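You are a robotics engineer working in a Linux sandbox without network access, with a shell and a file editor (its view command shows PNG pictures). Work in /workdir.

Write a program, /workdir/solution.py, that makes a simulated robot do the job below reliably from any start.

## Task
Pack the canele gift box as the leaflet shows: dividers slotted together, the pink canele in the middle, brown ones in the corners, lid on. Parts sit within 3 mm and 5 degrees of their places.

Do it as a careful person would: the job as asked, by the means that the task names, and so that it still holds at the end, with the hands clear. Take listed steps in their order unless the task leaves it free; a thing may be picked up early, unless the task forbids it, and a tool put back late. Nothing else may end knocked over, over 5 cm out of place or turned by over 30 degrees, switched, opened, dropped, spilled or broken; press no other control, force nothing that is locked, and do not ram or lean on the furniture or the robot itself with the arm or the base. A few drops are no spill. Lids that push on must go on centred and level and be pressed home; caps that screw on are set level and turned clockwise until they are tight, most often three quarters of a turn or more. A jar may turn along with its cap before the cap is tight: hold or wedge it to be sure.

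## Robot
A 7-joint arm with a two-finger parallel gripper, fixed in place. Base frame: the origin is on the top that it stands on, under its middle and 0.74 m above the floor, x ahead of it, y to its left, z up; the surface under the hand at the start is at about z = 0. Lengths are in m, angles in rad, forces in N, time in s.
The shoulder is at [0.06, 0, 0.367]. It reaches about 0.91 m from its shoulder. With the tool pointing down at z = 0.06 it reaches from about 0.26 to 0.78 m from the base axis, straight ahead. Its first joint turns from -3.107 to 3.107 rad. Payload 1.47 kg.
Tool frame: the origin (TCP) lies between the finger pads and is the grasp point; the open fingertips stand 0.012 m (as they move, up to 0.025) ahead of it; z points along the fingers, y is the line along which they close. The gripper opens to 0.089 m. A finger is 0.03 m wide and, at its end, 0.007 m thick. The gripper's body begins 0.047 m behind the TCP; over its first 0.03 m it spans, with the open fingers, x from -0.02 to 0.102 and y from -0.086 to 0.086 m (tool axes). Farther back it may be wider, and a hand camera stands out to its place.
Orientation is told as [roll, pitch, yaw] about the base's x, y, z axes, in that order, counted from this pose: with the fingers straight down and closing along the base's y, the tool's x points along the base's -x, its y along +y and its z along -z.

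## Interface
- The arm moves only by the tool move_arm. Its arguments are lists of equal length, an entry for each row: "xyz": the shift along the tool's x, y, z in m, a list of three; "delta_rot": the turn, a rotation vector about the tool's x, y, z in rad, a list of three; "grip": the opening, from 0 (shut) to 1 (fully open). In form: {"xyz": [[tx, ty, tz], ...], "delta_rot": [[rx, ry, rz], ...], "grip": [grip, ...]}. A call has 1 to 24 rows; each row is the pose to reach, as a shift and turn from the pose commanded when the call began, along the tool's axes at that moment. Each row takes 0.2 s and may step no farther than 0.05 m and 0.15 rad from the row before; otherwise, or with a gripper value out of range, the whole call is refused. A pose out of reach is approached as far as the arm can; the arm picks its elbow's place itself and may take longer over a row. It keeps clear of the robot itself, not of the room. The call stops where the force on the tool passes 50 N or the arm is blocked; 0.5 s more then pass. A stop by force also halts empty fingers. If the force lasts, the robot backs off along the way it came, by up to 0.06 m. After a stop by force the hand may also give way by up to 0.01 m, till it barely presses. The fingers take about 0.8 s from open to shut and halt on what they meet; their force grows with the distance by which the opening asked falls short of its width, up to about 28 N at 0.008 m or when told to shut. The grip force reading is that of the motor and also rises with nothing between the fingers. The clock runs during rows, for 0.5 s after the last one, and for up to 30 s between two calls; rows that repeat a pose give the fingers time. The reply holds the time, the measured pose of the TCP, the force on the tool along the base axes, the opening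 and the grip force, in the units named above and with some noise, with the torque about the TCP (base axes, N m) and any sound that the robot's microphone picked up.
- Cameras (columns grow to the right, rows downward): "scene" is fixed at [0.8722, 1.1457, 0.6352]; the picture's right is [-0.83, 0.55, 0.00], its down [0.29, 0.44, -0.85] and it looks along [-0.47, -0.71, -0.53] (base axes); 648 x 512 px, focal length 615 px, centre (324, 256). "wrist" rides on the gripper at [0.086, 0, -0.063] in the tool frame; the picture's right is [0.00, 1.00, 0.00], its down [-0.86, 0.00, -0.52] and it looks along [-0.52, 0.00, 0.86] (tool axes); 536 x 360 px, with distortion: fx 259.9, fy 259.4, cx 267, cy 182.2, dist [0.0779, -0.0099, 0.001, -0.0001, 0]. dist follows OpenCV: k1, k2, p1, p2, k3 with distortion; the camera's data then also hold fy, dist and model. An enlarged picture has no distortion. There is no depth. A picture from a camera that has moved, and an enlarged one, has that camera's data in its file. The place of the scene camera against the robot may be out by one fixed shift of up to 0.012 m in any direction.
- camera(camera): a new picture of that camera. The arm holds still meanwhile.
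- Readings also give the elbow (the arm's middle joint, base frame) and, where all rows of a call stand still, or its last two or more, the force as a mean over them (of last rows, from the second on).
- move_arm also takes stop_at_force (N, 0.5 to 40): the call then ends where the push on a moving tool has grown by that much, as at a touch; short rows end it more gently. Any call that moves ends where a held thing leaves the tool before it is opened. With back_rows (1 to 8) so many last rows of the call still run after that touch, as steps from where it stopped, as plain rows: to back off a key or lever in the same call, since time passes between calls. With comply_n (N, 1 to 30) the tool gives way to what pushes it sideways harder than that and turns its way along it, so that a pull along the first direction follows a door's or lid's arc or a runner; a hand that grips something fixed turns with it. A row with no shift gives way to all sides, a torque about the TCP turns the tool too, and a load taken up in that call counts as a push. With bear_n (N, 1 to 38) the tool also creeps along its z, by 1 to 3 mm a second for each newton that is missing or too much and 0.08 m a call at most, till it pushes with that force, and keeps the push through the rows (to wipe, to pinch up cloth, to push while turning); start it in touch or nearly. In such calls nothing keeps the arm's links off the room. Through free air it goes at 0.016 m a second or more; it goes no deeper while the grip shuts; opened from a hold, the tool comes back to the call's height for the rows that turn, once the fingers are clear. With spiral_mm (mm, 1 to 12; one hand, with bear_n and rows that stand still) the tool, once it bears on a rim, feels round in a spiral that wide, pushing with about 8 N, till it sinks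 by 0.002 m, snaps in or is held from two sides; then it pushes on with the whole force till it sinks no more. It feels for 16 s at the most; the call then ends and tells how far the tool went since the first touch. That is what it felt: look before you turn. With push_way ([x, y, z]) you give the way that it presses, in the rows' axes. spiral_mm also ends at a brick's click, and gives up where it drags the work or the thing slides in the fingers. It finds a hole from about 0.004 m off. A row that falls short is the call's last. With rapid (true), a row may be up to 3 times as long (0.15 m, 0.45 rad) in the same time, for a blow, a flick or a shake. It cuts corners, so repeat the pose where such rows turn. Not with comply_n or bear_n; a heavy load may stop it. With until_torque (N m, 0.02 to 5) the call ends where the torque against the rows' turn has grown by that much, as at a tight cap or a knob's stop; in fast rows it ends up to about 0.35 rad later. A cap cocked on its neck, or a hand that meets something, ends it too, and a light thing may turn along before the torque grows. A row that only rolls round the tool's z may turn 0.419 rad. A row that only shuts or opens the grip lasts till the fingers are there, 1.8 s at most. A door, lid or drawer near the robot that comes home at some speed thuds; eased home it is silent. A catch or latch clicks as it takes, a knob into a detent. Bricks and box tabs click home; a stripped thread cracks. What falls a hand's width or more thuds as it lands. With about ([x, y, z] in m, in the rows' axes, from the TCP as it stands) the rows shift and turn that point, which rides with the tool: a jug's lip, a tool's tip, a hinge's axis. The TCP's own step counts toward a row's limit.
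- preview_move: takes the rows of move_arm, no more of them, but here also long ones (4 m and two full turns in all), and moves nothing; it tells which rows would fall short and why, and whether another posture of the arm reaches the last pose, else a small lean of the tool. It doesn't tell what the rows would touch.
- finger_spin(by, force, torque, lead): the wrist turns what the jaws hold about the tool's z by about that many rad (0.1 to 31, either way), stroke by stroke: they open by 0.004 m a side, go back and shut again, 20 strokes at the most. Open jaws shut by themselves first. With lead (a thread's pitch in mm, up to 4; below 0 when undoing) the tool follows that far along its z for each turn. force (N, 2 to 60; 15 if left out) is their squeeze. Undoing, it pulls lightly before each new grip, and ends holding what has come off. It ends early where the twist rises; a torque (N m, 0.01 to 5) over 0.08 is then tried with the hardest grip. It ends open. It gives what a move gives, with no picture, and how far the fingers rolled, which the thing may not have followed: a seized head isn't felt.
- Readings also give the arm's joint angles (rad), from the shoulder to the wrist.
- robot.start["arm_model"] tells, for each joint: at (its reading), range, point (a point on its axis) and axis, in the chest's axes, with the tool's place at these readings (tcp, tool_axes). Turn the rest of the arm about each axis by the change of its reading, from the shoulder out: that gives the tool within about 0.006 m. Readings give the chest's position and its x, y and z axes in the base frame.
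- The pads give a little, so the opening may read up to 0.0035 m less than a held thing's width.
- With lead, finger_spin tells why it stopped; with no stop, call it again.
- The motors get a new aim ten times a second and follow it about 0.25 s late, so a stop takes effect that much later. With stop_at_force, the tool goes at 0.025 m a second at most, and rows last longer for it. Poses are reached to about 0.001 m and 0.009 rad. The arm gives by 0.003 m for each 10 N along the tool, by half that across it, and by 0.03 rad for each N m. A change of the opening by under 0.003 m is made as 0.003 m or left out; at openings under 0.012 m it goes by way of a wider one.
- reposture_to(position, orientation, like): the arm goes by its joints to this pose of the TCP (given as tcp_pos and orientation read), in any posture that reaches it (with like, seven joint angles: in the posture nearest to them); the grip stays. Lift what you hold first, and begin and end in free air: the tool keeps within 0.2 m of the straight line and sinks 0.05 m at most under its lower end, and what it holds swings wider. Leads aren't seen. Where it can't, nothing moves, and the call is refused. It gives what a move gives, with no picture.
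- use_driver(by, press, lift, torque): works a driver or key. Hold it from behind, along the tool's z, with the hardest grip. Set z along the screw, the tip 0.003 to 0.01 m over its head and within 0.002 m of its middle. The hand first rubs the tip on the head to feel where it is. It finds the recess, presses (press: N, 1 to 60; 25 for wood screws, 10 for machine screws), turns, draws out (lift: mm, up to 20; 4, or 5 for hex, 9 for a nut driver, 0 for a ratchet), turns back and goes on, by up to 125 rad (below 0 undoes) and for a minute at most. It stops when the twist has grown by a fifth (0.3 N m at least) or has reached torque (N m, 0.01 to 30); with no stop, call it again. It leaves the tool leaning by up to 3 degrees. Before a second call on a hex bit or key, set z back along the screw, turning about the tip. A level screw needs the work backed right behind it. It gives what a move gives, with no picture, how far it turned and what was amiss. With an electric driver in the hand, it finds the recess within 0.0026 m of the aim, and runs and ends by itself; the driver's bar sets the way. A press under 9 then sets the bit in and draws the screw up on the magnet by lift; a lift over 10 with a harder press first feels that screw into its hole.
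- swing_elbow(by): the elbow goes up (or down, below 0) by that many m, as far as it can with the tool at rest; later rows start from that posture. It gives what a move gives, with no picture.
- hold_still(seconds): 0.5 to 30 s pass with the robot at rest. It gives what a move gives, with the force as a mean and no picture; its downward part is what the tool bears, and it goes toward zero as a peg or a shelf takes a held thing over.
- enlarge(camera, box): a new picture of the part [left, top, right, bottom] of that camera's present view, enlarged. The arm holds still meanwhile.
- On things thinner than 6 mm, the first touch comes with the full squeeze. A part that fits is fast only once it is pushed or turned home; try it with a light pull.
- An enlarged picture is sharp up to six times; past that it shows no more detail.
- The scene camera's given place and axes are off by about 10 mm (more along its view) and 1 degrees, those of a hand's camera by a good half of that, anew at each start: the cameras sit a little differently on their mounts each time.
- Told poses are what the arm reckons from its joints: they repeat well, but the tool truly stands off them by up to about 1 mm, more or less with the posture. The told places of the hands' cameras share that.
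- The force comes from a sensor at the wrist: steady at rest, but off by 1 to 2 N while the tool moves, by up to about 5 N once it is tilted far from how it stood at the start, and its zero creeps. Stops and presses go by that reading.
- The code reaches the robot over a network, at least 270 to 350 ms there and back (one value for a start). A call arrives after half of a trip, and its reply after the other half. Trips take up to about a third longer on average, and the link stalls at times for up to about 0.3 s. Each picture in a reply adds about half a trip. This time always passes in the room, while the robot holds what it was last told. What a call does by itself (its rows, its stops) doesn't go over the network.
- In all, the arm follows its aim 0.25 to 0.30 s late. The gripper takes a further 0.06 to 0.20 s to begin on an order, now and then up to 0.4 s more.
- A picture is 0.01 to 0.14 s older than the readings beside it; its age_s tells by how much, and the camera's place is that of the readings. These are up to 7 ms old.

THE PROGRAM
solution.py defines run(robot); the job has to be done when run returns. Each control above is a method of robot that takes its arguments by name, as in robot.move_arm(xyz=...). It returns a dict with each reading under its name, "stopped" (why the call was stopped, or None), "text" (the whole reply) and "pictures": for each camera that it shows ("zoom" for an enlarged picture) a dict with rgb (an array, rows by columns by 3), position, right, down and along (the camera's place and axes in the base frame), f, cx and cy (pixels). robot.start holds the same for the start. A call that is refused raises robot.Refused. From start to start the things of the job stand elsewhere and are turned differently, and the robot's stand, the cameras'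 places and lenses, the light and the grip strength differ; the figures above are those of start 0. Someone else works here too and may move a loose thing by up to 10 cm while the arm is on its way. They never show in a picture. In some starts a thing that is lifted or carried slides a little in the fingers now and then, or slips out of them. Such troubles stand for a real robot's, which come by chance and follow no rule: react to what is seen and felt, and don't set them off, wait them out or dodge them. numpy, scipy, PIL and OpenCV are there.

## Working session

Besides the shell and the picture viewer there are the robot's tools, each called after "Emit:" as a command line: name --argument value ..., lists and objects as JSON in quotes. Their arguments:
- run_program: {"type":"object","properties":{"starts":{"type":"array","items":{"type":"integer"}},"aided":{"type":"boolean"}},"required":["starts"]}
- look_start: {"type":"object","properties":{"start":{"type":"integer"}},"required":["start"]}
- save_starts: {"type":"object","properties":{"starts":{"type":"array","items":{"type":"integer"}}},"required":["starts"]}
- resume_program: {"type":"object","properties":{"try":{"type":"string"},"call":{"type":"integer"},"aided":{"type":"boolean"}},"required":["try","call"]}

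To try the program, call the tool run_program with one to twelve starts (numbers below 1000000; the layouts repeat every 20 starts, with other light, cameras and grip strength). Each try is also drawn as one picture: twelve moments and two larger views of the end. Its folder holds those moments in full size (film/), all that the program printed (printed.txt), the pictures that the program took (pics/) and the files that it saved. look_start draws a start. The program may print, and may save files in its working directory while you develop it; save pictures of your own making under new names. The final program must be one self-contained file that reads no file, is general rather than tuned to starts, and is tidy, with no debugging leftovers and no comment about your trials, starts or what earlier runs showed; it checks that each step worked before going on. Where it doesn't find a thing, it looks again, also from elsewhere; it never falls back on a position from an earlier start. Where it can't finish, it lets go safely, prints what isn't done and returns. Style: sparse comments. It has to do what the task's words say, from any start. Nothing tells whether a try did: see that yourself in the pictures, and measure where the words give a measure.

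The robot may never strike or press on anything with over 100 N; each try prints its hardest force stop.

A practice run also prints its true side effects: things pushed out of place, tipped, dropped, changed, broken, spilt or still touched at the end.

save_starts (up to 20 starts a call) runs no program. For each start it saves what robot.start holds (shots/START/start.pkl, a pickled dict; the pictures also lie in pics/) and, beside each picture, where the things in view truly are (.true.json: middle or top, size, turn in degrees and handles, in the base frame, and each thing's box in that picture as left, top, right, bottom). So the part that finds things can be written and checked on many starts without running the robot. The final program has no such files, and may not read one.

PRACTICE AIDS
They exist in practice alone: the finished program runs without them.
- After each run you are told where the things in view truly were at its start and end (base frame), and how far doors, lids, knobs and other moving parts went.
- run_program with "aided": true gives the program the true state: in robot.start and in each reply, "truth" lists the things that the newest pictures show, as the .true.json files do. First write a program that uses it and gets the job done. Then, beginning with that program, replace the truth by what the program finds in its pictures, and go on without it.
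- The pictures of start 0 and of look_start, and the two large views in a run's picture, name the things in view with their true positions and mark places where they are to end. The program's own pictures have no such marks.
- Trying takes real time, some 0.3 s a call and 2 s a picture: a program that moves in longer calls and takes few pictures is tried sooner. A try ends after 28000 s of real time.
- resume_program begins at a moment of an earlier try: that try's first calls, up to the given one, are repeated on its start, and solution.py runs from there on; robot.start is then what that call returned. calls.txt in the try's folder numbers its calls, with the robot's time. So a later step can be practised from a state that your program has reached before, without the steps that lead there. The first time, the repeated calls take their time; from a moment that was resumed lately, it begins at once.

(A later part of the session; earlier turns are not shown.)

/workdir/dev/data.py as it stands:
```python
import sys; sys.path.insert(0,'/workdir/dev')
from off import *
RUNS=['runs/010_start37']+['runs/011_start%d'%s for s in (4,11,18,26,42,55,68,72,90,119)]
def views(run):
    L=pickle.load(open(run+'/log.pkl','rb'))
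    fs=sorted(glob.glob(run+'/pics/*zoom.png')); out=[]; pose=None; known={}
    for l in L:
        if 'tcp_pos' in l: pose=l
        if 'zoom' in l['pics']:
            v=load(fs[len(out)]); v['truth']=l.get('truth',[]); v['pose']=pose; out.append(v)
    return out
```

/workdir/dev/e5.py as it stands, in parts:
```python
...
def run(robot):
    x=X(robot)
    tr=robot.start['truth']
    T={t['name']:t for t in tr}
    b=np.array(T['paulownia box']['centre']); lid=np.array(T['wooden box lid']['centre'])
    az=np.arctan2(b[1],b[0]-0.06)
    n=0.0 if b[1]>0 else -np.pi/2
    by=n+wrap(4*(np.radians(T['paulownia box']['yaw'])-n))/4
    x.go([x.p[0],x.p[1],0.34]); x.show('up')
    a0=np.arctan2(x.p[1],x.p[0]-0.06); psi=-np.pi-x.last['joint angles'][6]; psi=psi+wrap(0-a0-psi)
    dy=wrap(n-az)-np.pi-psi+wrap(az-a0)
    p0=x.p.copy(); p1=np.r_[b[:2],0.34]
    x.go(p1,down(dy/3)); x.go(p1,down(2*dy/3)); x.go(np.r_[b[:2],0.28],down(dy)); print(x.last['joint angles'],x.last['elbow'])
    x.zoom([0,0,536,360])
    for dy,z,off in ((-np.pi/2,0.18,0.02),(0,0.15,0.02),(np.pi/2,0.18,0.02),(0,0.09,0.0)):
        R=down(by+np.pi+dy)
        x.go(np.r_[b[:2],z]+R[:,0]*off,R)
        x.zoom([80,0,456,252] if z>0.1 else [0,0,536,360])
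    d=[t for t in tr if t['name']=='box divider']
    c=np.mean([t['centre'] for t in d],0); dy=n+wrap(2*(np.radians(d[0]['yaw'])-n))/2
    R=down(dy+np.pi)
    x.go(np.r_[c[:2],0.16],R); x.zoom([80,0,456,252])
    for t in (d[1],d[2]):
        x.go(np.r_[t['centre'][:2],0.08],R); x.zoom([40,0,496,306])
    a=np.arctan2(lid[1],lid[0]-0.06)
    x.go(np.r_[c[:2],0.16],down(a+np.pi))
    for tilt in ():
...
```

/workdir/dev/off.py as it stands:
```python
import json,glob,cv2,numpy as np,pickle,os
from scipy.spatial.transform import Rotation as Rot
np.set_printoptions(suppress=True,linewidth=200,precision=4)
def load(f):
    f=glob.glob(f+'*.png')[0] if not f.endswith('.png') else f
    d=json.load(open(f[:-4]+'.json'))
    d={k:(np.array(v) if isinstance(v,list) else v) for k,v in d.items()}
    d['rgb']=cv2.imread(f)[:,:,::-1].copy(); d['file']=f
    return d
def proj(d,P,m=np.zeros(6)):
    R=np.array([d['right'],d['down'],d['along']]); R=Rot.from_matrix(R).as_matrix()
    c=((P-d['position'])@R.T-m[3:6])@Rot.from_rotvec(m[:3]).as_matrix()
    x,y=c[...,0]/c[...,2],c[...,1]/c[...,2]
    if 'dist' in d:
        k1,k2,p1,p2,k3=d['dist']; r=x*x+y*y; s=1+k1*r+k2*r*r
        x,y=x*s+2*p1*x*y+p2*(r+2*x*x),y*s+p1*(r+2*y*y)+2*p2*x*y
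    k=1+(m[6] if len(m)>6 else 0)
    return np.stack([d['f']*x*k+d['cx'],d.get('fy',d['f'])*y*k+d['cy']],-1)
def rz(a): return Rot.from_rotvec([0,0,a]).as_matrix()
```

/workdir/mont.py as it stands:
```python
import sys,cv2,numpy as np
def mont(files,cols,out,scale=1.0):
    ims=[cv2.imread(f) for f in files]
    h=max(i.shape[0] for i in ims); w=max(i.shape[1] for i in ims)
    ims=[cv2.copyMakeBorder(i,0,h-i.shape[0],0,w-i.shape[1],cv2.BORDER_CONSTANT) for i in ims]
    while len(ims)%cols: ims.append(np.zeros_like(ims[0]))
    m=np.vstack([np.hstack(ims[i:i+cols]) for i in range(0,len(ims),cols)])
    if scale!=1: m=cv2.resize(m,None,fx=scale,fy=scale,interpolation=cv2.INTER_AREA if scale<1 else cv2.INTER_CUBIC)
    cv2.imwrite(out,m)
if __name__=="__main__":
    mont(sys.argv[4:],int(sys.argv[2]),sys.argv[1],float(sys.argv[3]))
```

View /workdir/m1.png

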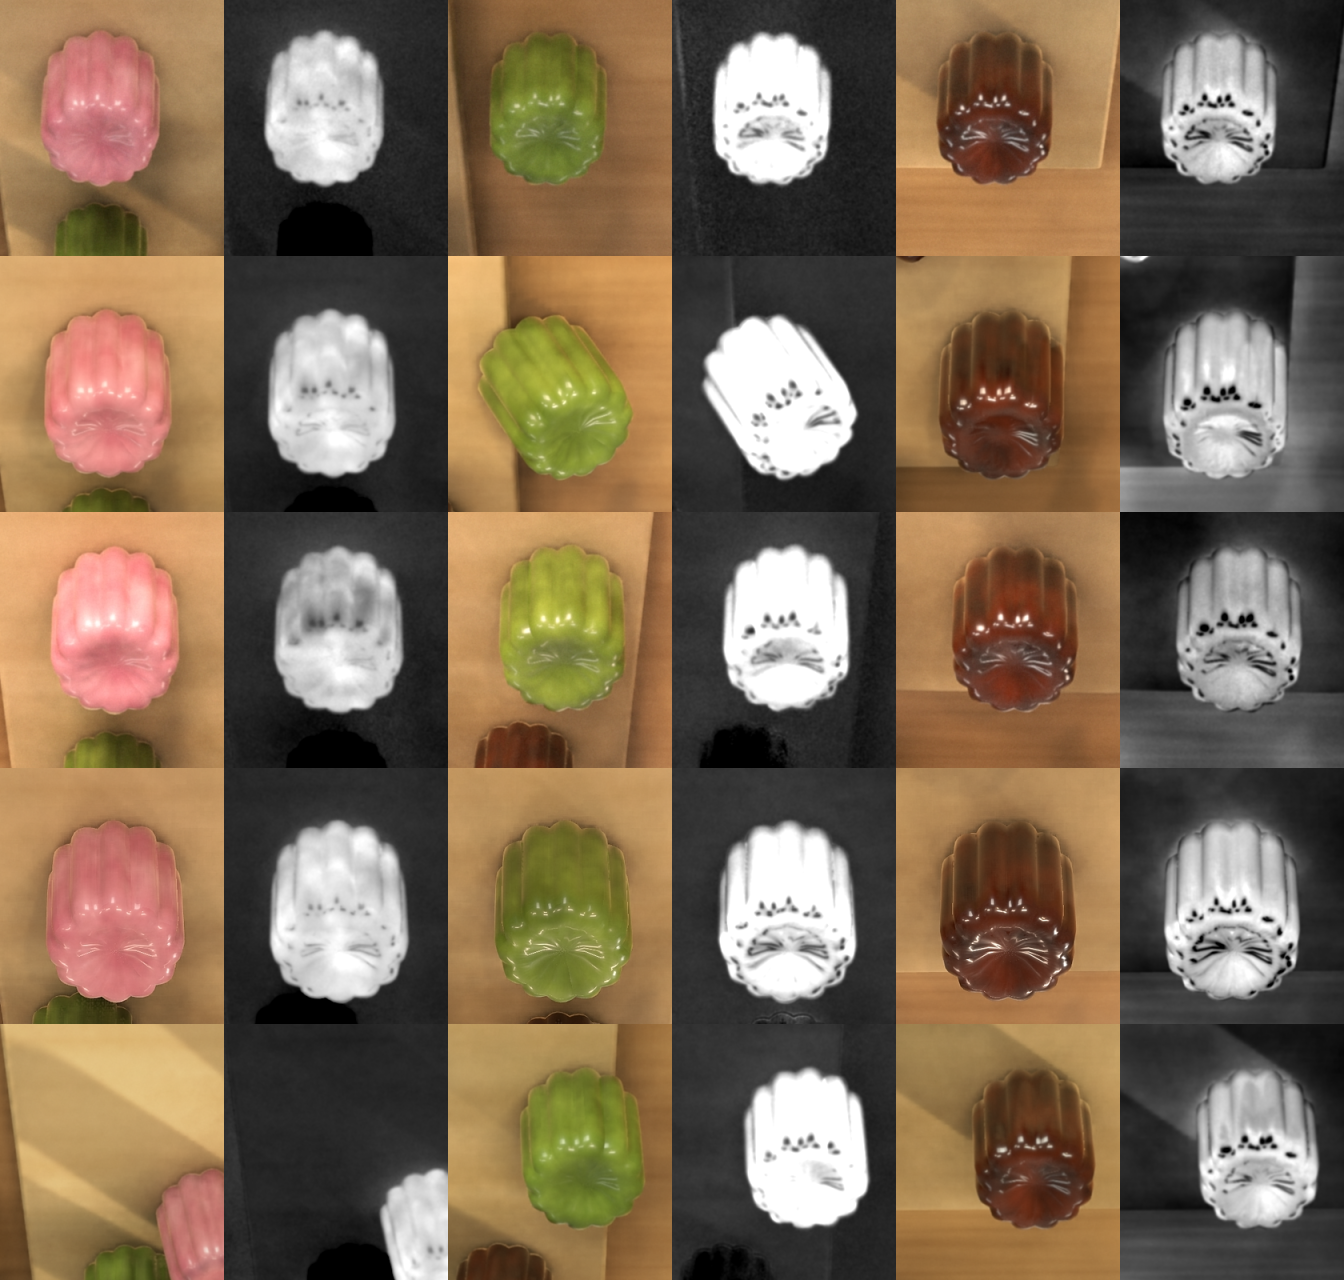

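```bash
cd /workdir && ls runs/009_start1/pics/*.png | tr '\n' ' ' ; cat dev/e4.py | head -70; python mont.py m1.png 4 0.75 $(ls runs/009_start1/pics/*.png | grep -v scene | head -24)
```

```text
runs/009_start1/pics/000_scene.png runs/009_start1/pics/000_wrist.png runs/009_start1/pics/007_wrist.png runs/009_start1/pics/009_zoom.png runs/009_start1/pics/011_wrist.png runs/009_start1/pics/012_zoom.png runs/009_start1/pics/016_wrist.png runs/009_start1/pics/018_zoom.png runs/009_start1/pics/019_zoom.png runs/009_start1/pics/032_wrist.png runs/009_start1/pics/042_wrist.png runs/009_start1/pics/047_zoom.png runs/009_start1/pics/057_wrist.png runs/009_start1/pics/062_zoom.png runs/009_start1/pics/071_wrist.png runs/009_start1/pics/076_zoom.png runs/009_start1/pics/082_wrist.png runs/009_start1/pics/087_zoom.png def run(robot):
    x=X(robot)
    tr=robot.start['truth']
    T={t['name']:t for t in tr}
    b=np.array([0.4058,0.3736,0]); by=np.radians(83.45-90)
    x.go([b[0],b[1],0.32])
    x.go([b[0],b[1],0.25],down(-1.5))
    R=down(np.radians(6.2)-np.pi)
    x.go([0.4147,0.5247,0.10],R,g=0.2)
    x.go([0.4147,0.5247,0.047],R,step=0.02,stop_at_force=5); x.show('at div'); x.pic()
    x.grip(0); x.show('shut'); x.zoom([100,0,436,224])
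    x.go([0.4147,0.5247,0.09],step=0.02); x.show('lift'); x.pic(); x.zoomat([0.45,0.52,0.06],0.12,'scene')
    Rb=rz(by); R=down(by-np.pi/2); P=b+Rb@[-0.0275,0,0]
    x.go(P+[0,0,0.09],R); x.go(P+[0,0,0.076],R); x.show('hover'); x.pic(); x.zoom([200,0,334,90]); x.zoomat(P+[0,0,0.04],0.09,'scene')
    for z in (0.069,0.066,0.063,0.06,0.05,0.044,0.040):
        x.go(P+[0,0,z],step=0.003,stop_at_force=6,hold=2); x.show('in')
    x.grip(0.15); x.show('open'); x.go(P+[0,0,0.10]); x.pic()
    cs=[t for t in tr if t['name'].endswith('canele')]
    R=down(-np.pi)
    for t,ws in ((cs[8],(0.039,0.036,0.033,0.030)),(cs[7],(0.037,0.034,0.031,0.028)),(cs[5],(0.038,0.035,0.032)),(cs[4],(0.0,))):
        c=np.array(t['centre'][:2])+[0.0005,0.0005]
        x.go(np.r_[c,0.10],R,g=0.55)
        x.go(np.r_[c,0.057],R,step=0.02); x.show(t['name']+str(c))
        for w in ws:
            x.grip(w/0.0888); x.show('  w %.3f'%w)
        x.go(np.r_[c,0.08],step=0.01,hold=3); x.show('  lifted'); x.pic()
        x.go(np.r_[c,0.055],step=0.005,stop_at_force=3); x.show('  down')
        x.grip(0.55); x.go(np.r_[c,0.10]); x.zoomat(np.r_[c,0.03],0.03)
    x.save()
```

View /workdir/m1.png

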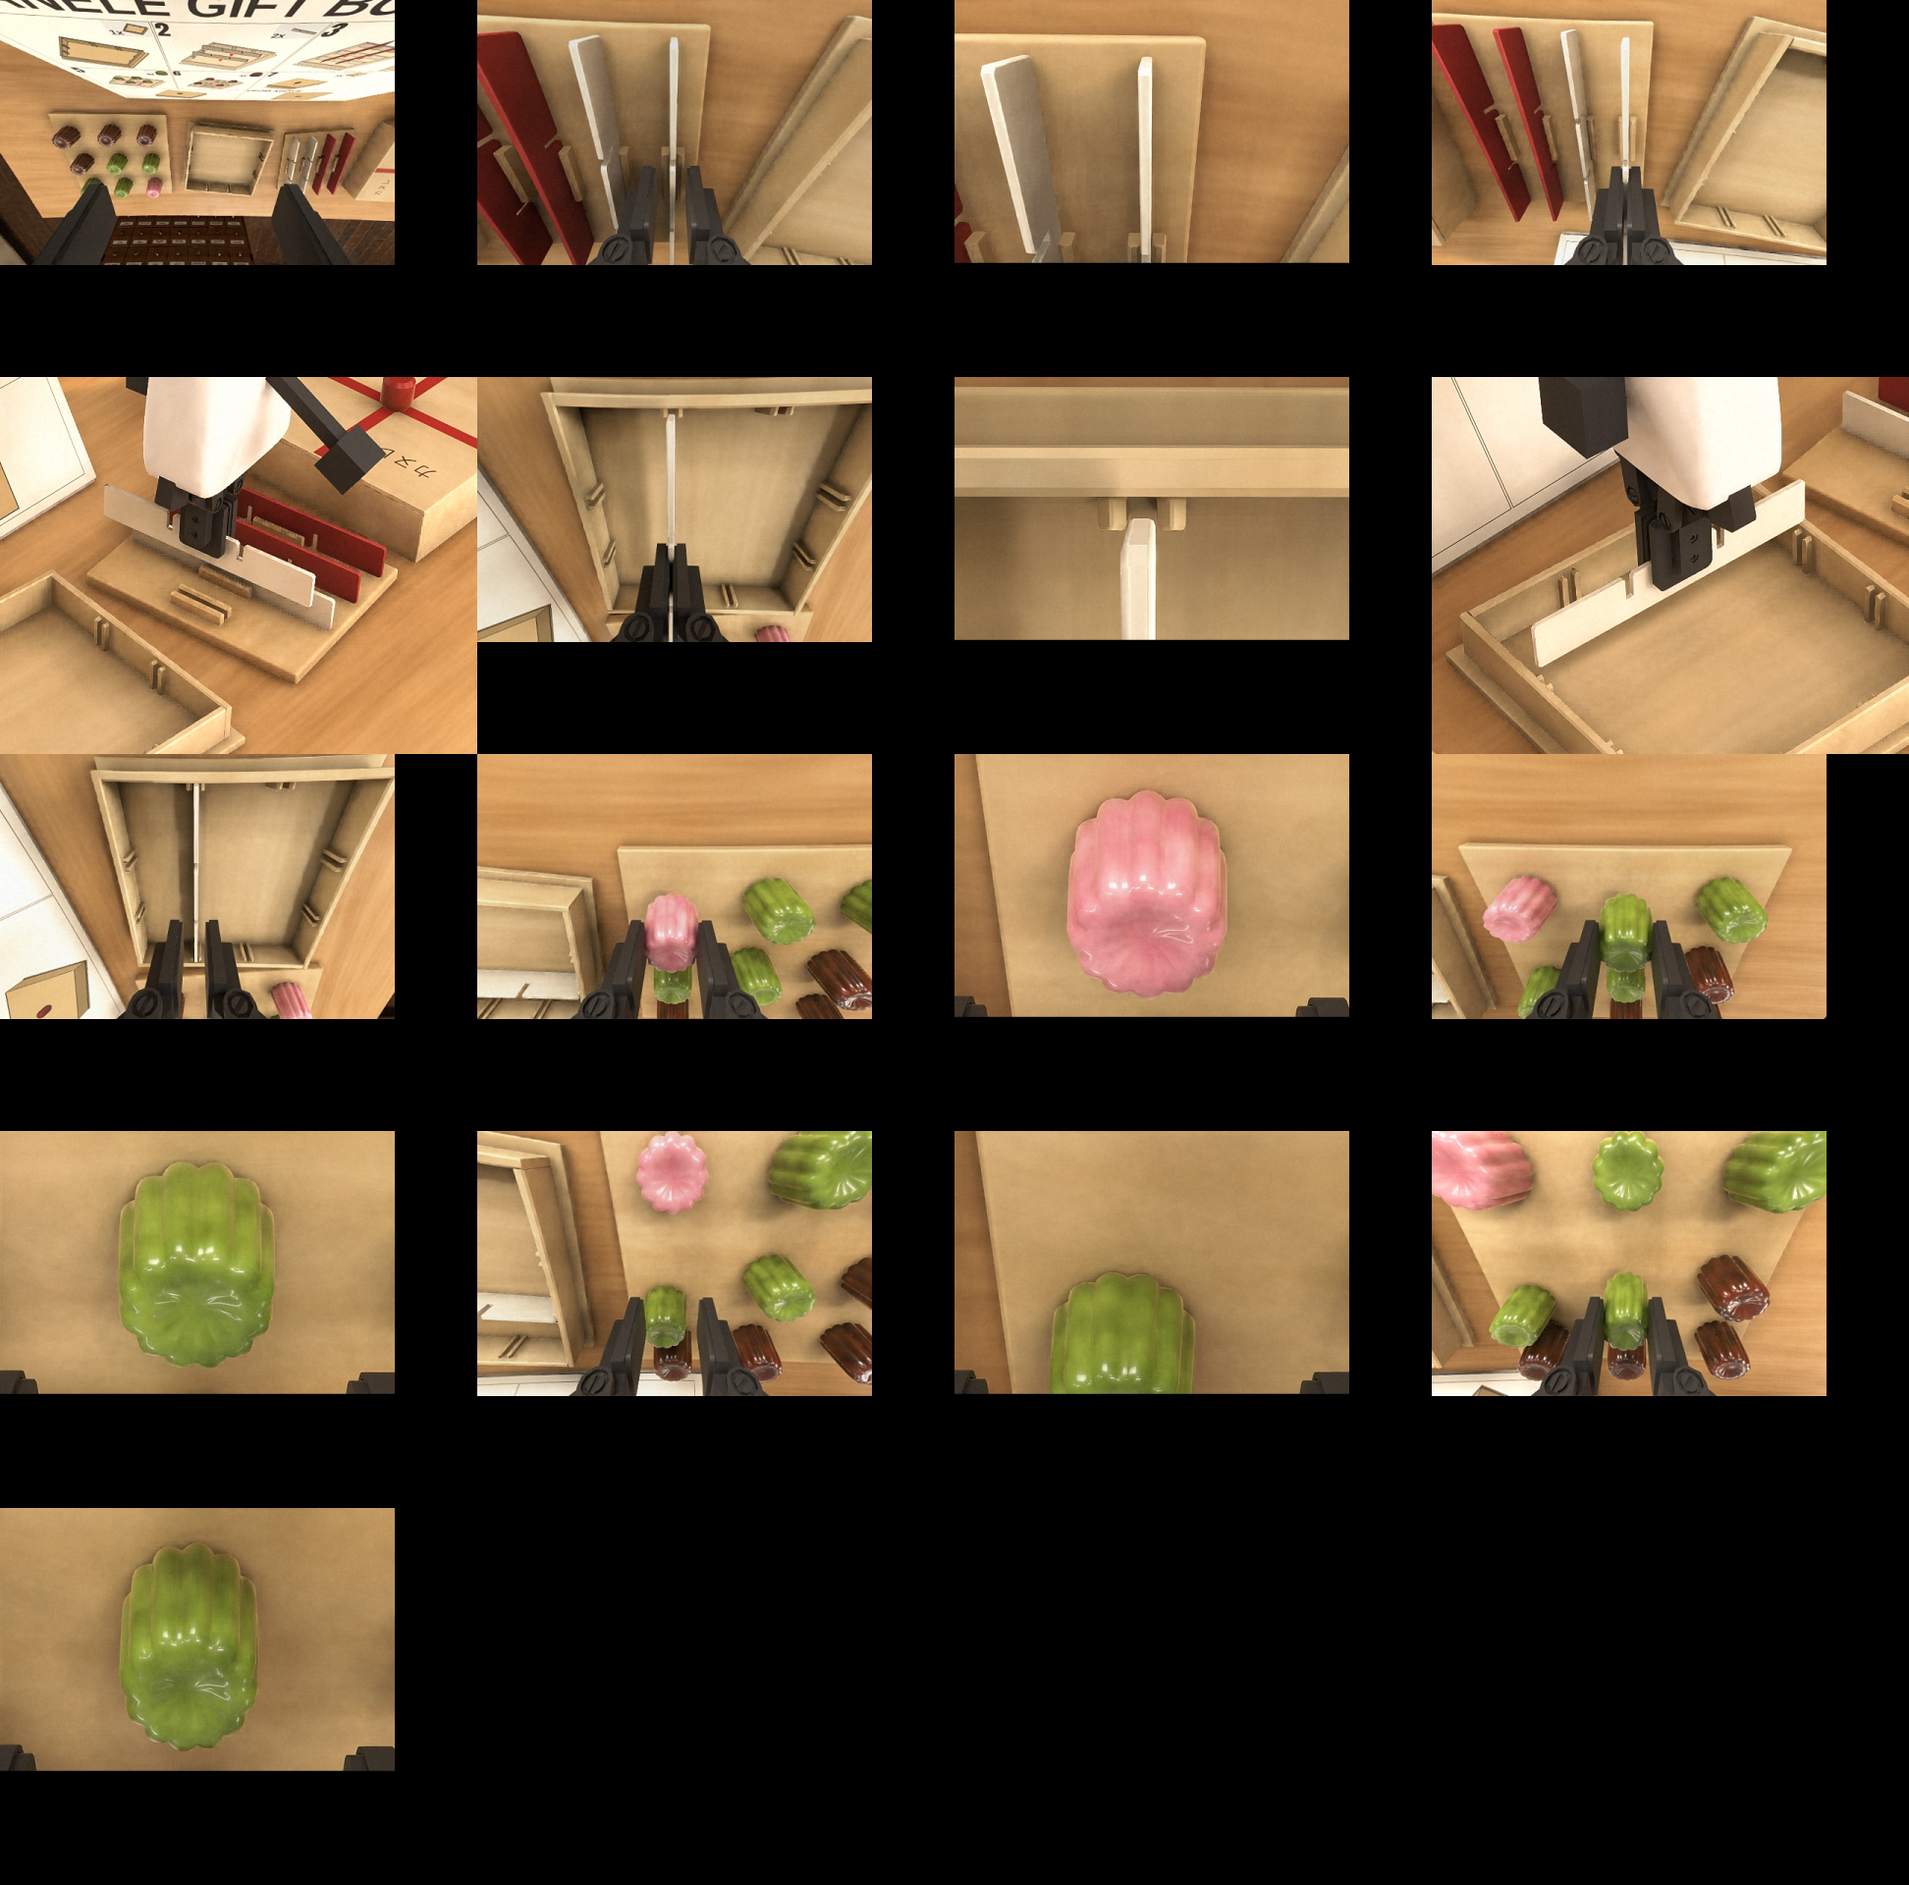

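```bash
cd /workdir && cat > dev/c2.py <<'E'
import sys; sys.path.insert(0,'dev')
from data import *
import matplotlib; matplotlib.use('Agg'); import matplotlib.pyplot as plt
S={}
rng=np.random.default_rng(0)
for run in RUNS:
    if run.endswith('90'): continue
    V=views(run)
    v=V[2]; f=np.log(v['rgb'].astype(np.float32)+5); c=np.median(f[120:220,200:330].reshape(-1,3),0); ref=(c[1]-c[0],c[2]-c[1])
    for i,v in enumerate(V):
        f=np.log(cv2.GaussianBlur(v['rgb'].astype(np.float32),(0,0),0.7)+5)
        a=f[...,1]-f[...,0]-ref[0]; b=f[...,2]-f[...,1]-ref[1]
        wood=(abs(a+0.08)<0.15)&(abs(b+0.08)<0.18); l=f[...,1]-np.median(f[...,1][wood])
        def add(k,P):
            uv=np.round(proj(v,P)).astype(int); ok=(uv[:,0]>0)&(uv[:,0]<535)&(uv[:,1]>0)&(uv[:,1]<240); uv=uv[ok]
            S.setdefault(k,[]).append(np.c_[a[uv[:,1],uv[:,0]],b[uv[:,1],uv[:,0]],l[uv[:,1],uv[:,0]]])
        for t in v['truth']:
            n=t['name']; c=np.array(t['centre']); R=rz(np.radians(t['yaw']))
            if n.endswith('canele') and i>=10: add(n[:5],c+rng.uniform(-1,1,(40,3))*[.008,.008,.012])
            if n=='box divider' and i==5:
                k=sorted([np.linalg.norm(np.array(q['centre'])-V[2]['pose']['tcp_pos']) for q in v['truth'] if q['name']==n]).index(np.linalg.norm(c-V[2]['pose']['tcp_pos']))
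                if k in (0,3): add('white' if k<2 else 'red',c+(rng.uniform(-1,1,(80,3))*[.07,0,.004])@R.T)
            if n=='paulownia box' and i in (1,2,3):
                add('floor',c+(rng.uniform(-1,1,(40,3))*[.075,.075,0])@R.T)
                if i==2: add('table',c*[1,1,0]+(rng.uniform(-1,1,(40,3))*[.004,.08,0]+[.11,0,0])@R.T)
            if n=='wooden box lid' and i==9: add('ribbon',c+[0,0,.03]+rng.uniform(-1,1,(40,3))*.003)
        if i==4:
            p=v['rgb'][250:300,110:130]; S.setdefault('finger',[]).append(np.c_[a[250:300:5,110:130:5].ravel(),b[250:300:5,110:130:5].ravel(),l[250:300:5,110:130:5].ravel()])
fig,ax=plt.subplots(1,2,figsize=(16,8))
for k,col in dict(plain='saddlebrown',match='g',berry='hotpink',white='c',red='r',floor='y',table='orange',ribbon='m',finger='k').items():
    X=np.vstack(S[k]); ax[0].scatter(X[:,0],X[:,1],s=3,c=col); ax[1].scatter(X[:,0],X[:,2],s=3,c=col)
for a_ in ax: a_.grid()
plt.tight_layout(); plt.savefig('m1.png',dpi=90)
E
python dev/c2.py
```

```text
Traceback (most recent call last):
  File "/workdir/dev/c2.py", line 3, in <module>
    import matplotlib; matplotlib.use('Agg'); import matplotlib.pyplot as plt
    ^^^^^^^^^^^^^^^^^
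ModuleNotFoundError: No module named 'matplotlib'
```

View /workdir/m1.png

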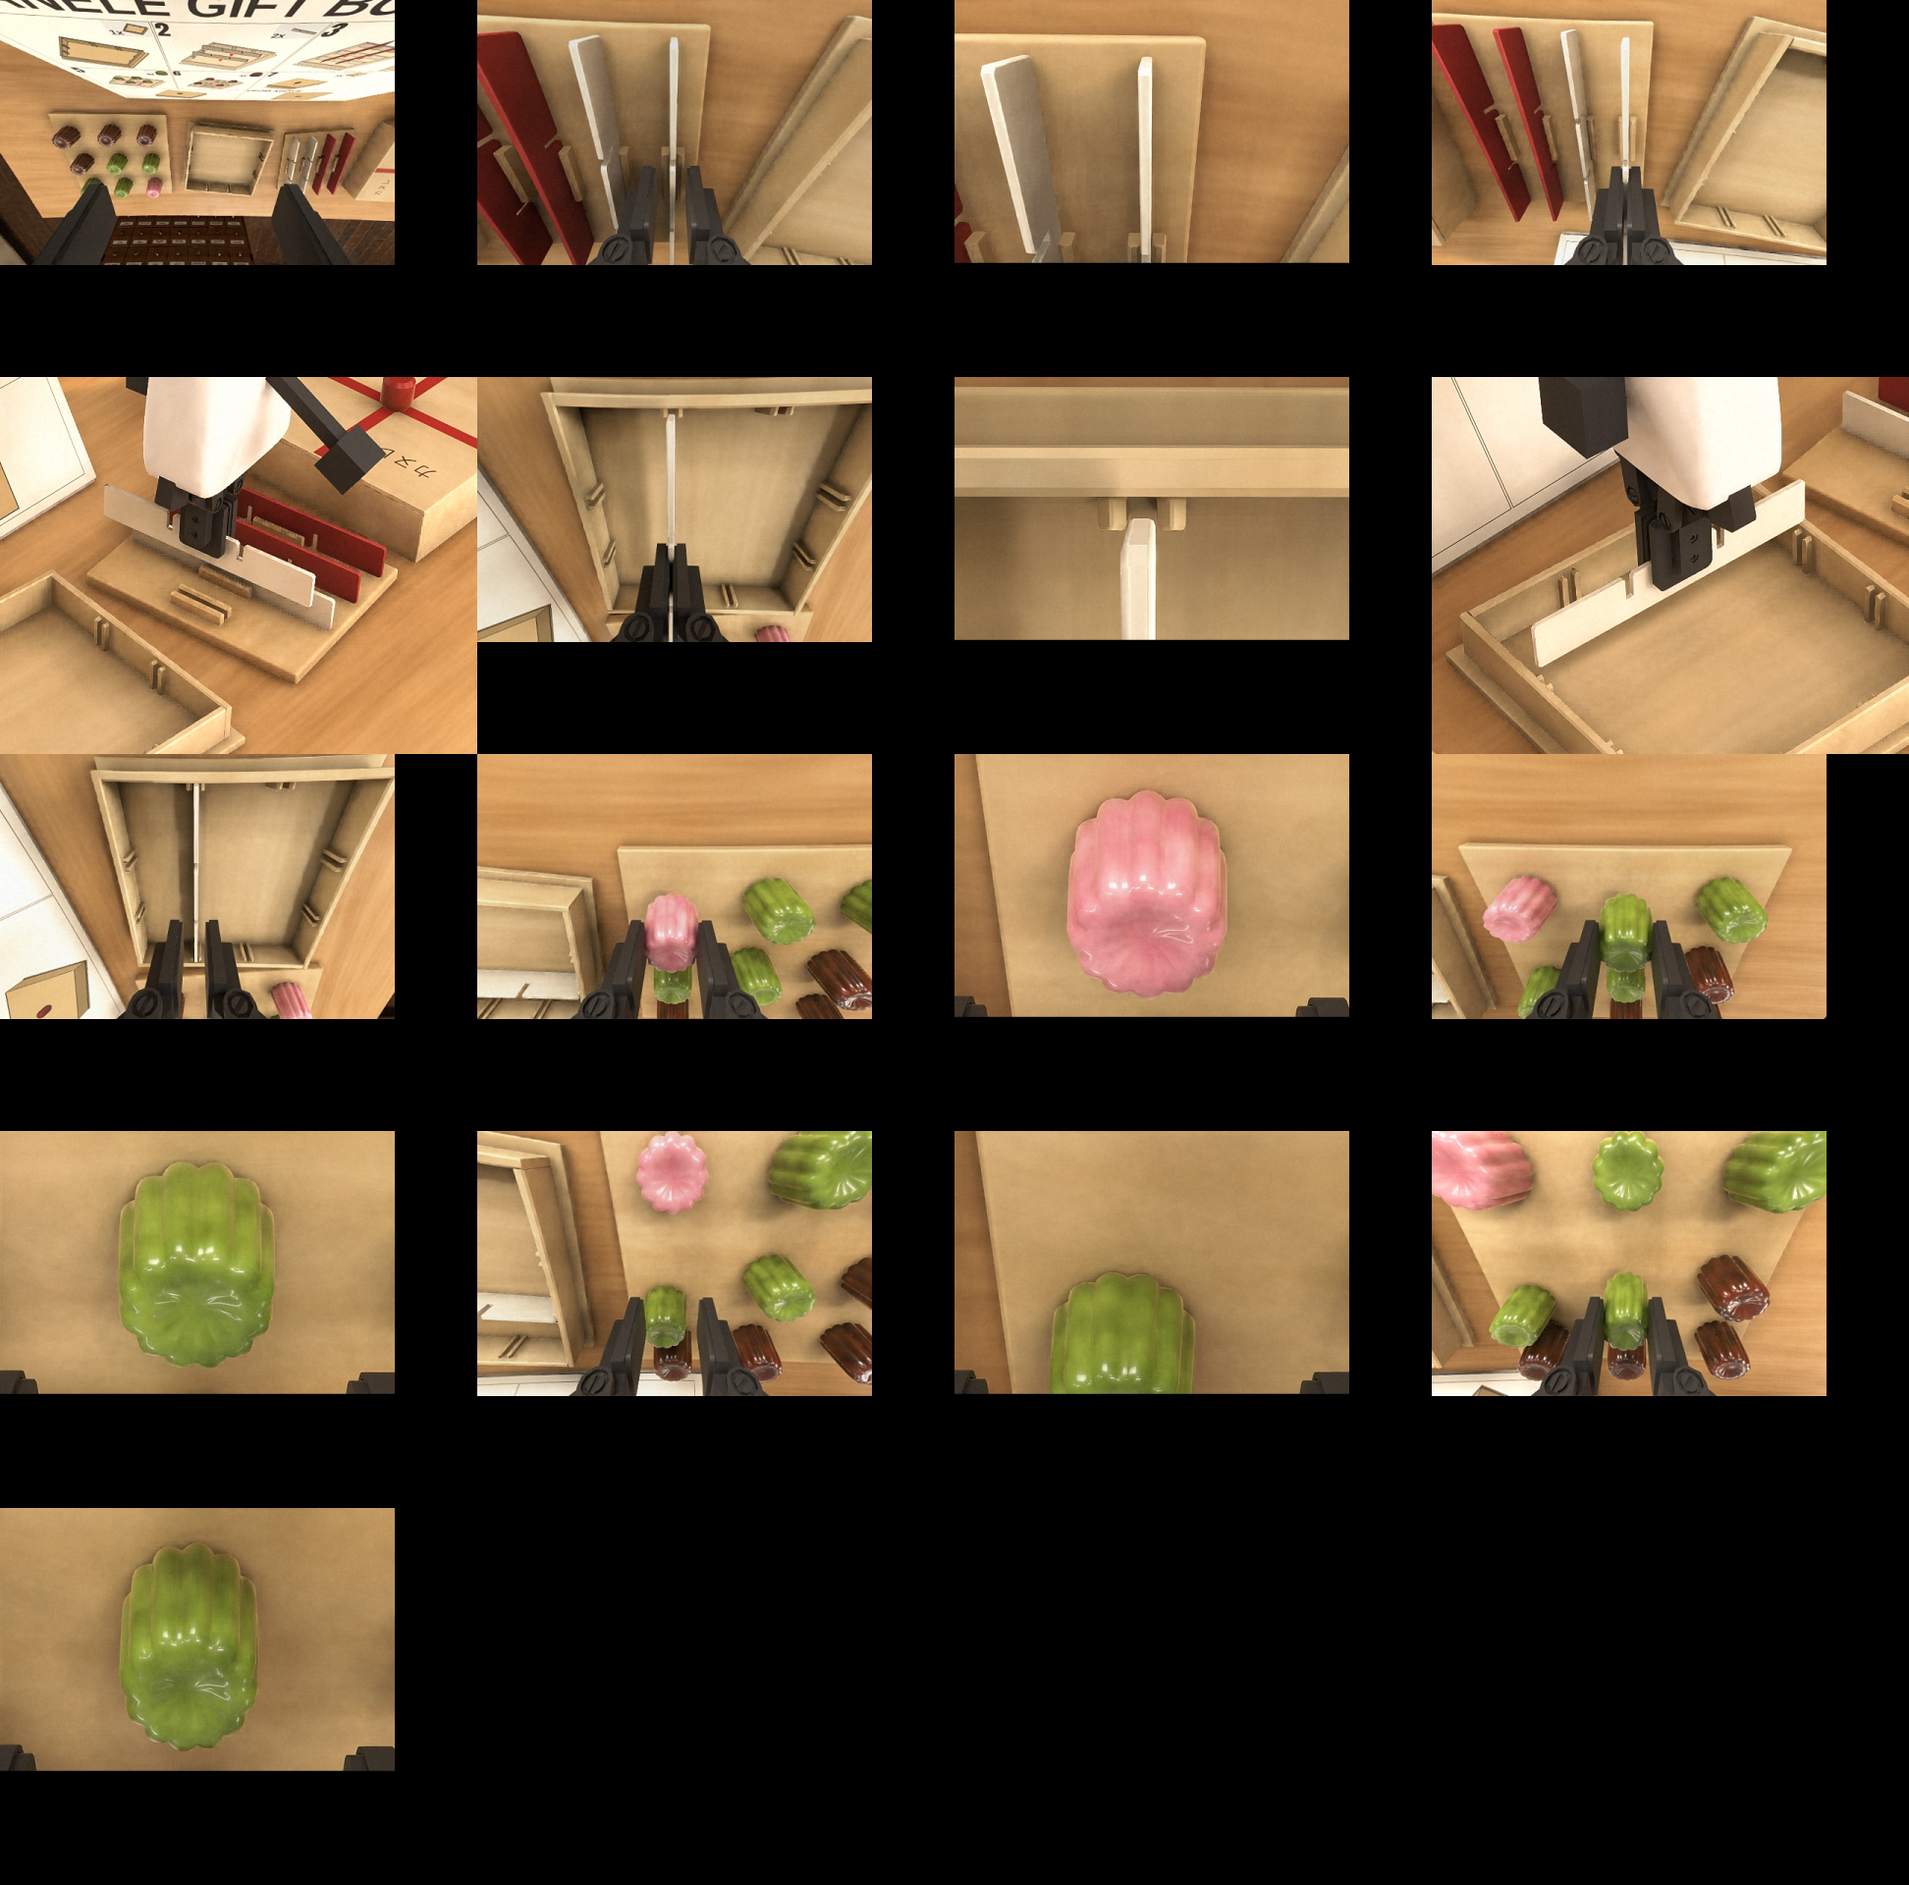

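```bash
cd /workdir && sed -i '/matplotlib/d; /^fig,ax/,$d' dev/c2.py && cat >> dev/c2.py <<'E'
im=np.full((600,1200,3),255,np.uint8)
def px(k,x,y): return (int(k*600+(x+1.4)/2*600),int(300-y/0.9*300) if k==0 else int(150-y/2.2*450))
for k in (0,1):
    for x in np.arange(-1.4,0.61,0.2): cv2.line(im,(px(k,x,0)[0],0),(px(k,x,0)[0],599),(220,)*3); cv2.putText(im,'%.1f'%x,(px(k,x,0)[0],595),0,0.35,(0,0,0))
    for y in np.arange(-2.2,0.9,0.2): cv2.line(im,(k*600,px(k,0,y)[1]),(k*600+599,px(k,0,y)[1]),(220,)*3); cv2.putText(im,'%.1f'%y,(k*600,px(k,0,y)[1]),0,0.35,(0,0,0))
for k,col in dict(plain=(20,70,140),match=(0,160,0),berry=(180,105,255),white=(255,200,0),red=(0,0,255),floor=(0,200,200),table=(0,140,255),ribbon=(200,0,200),finger=(0,0,0)).items():
    for a,b,l in np.vstack(S[k]): cv2.circle(im,px(0,a,b),1,col,-1); cv2.circle(im,px(1,a,l),1,col,-1)
cv2.imwrite('m2.png',im)
E
python dev/c2.py && echo ok
```

```text
ok
```

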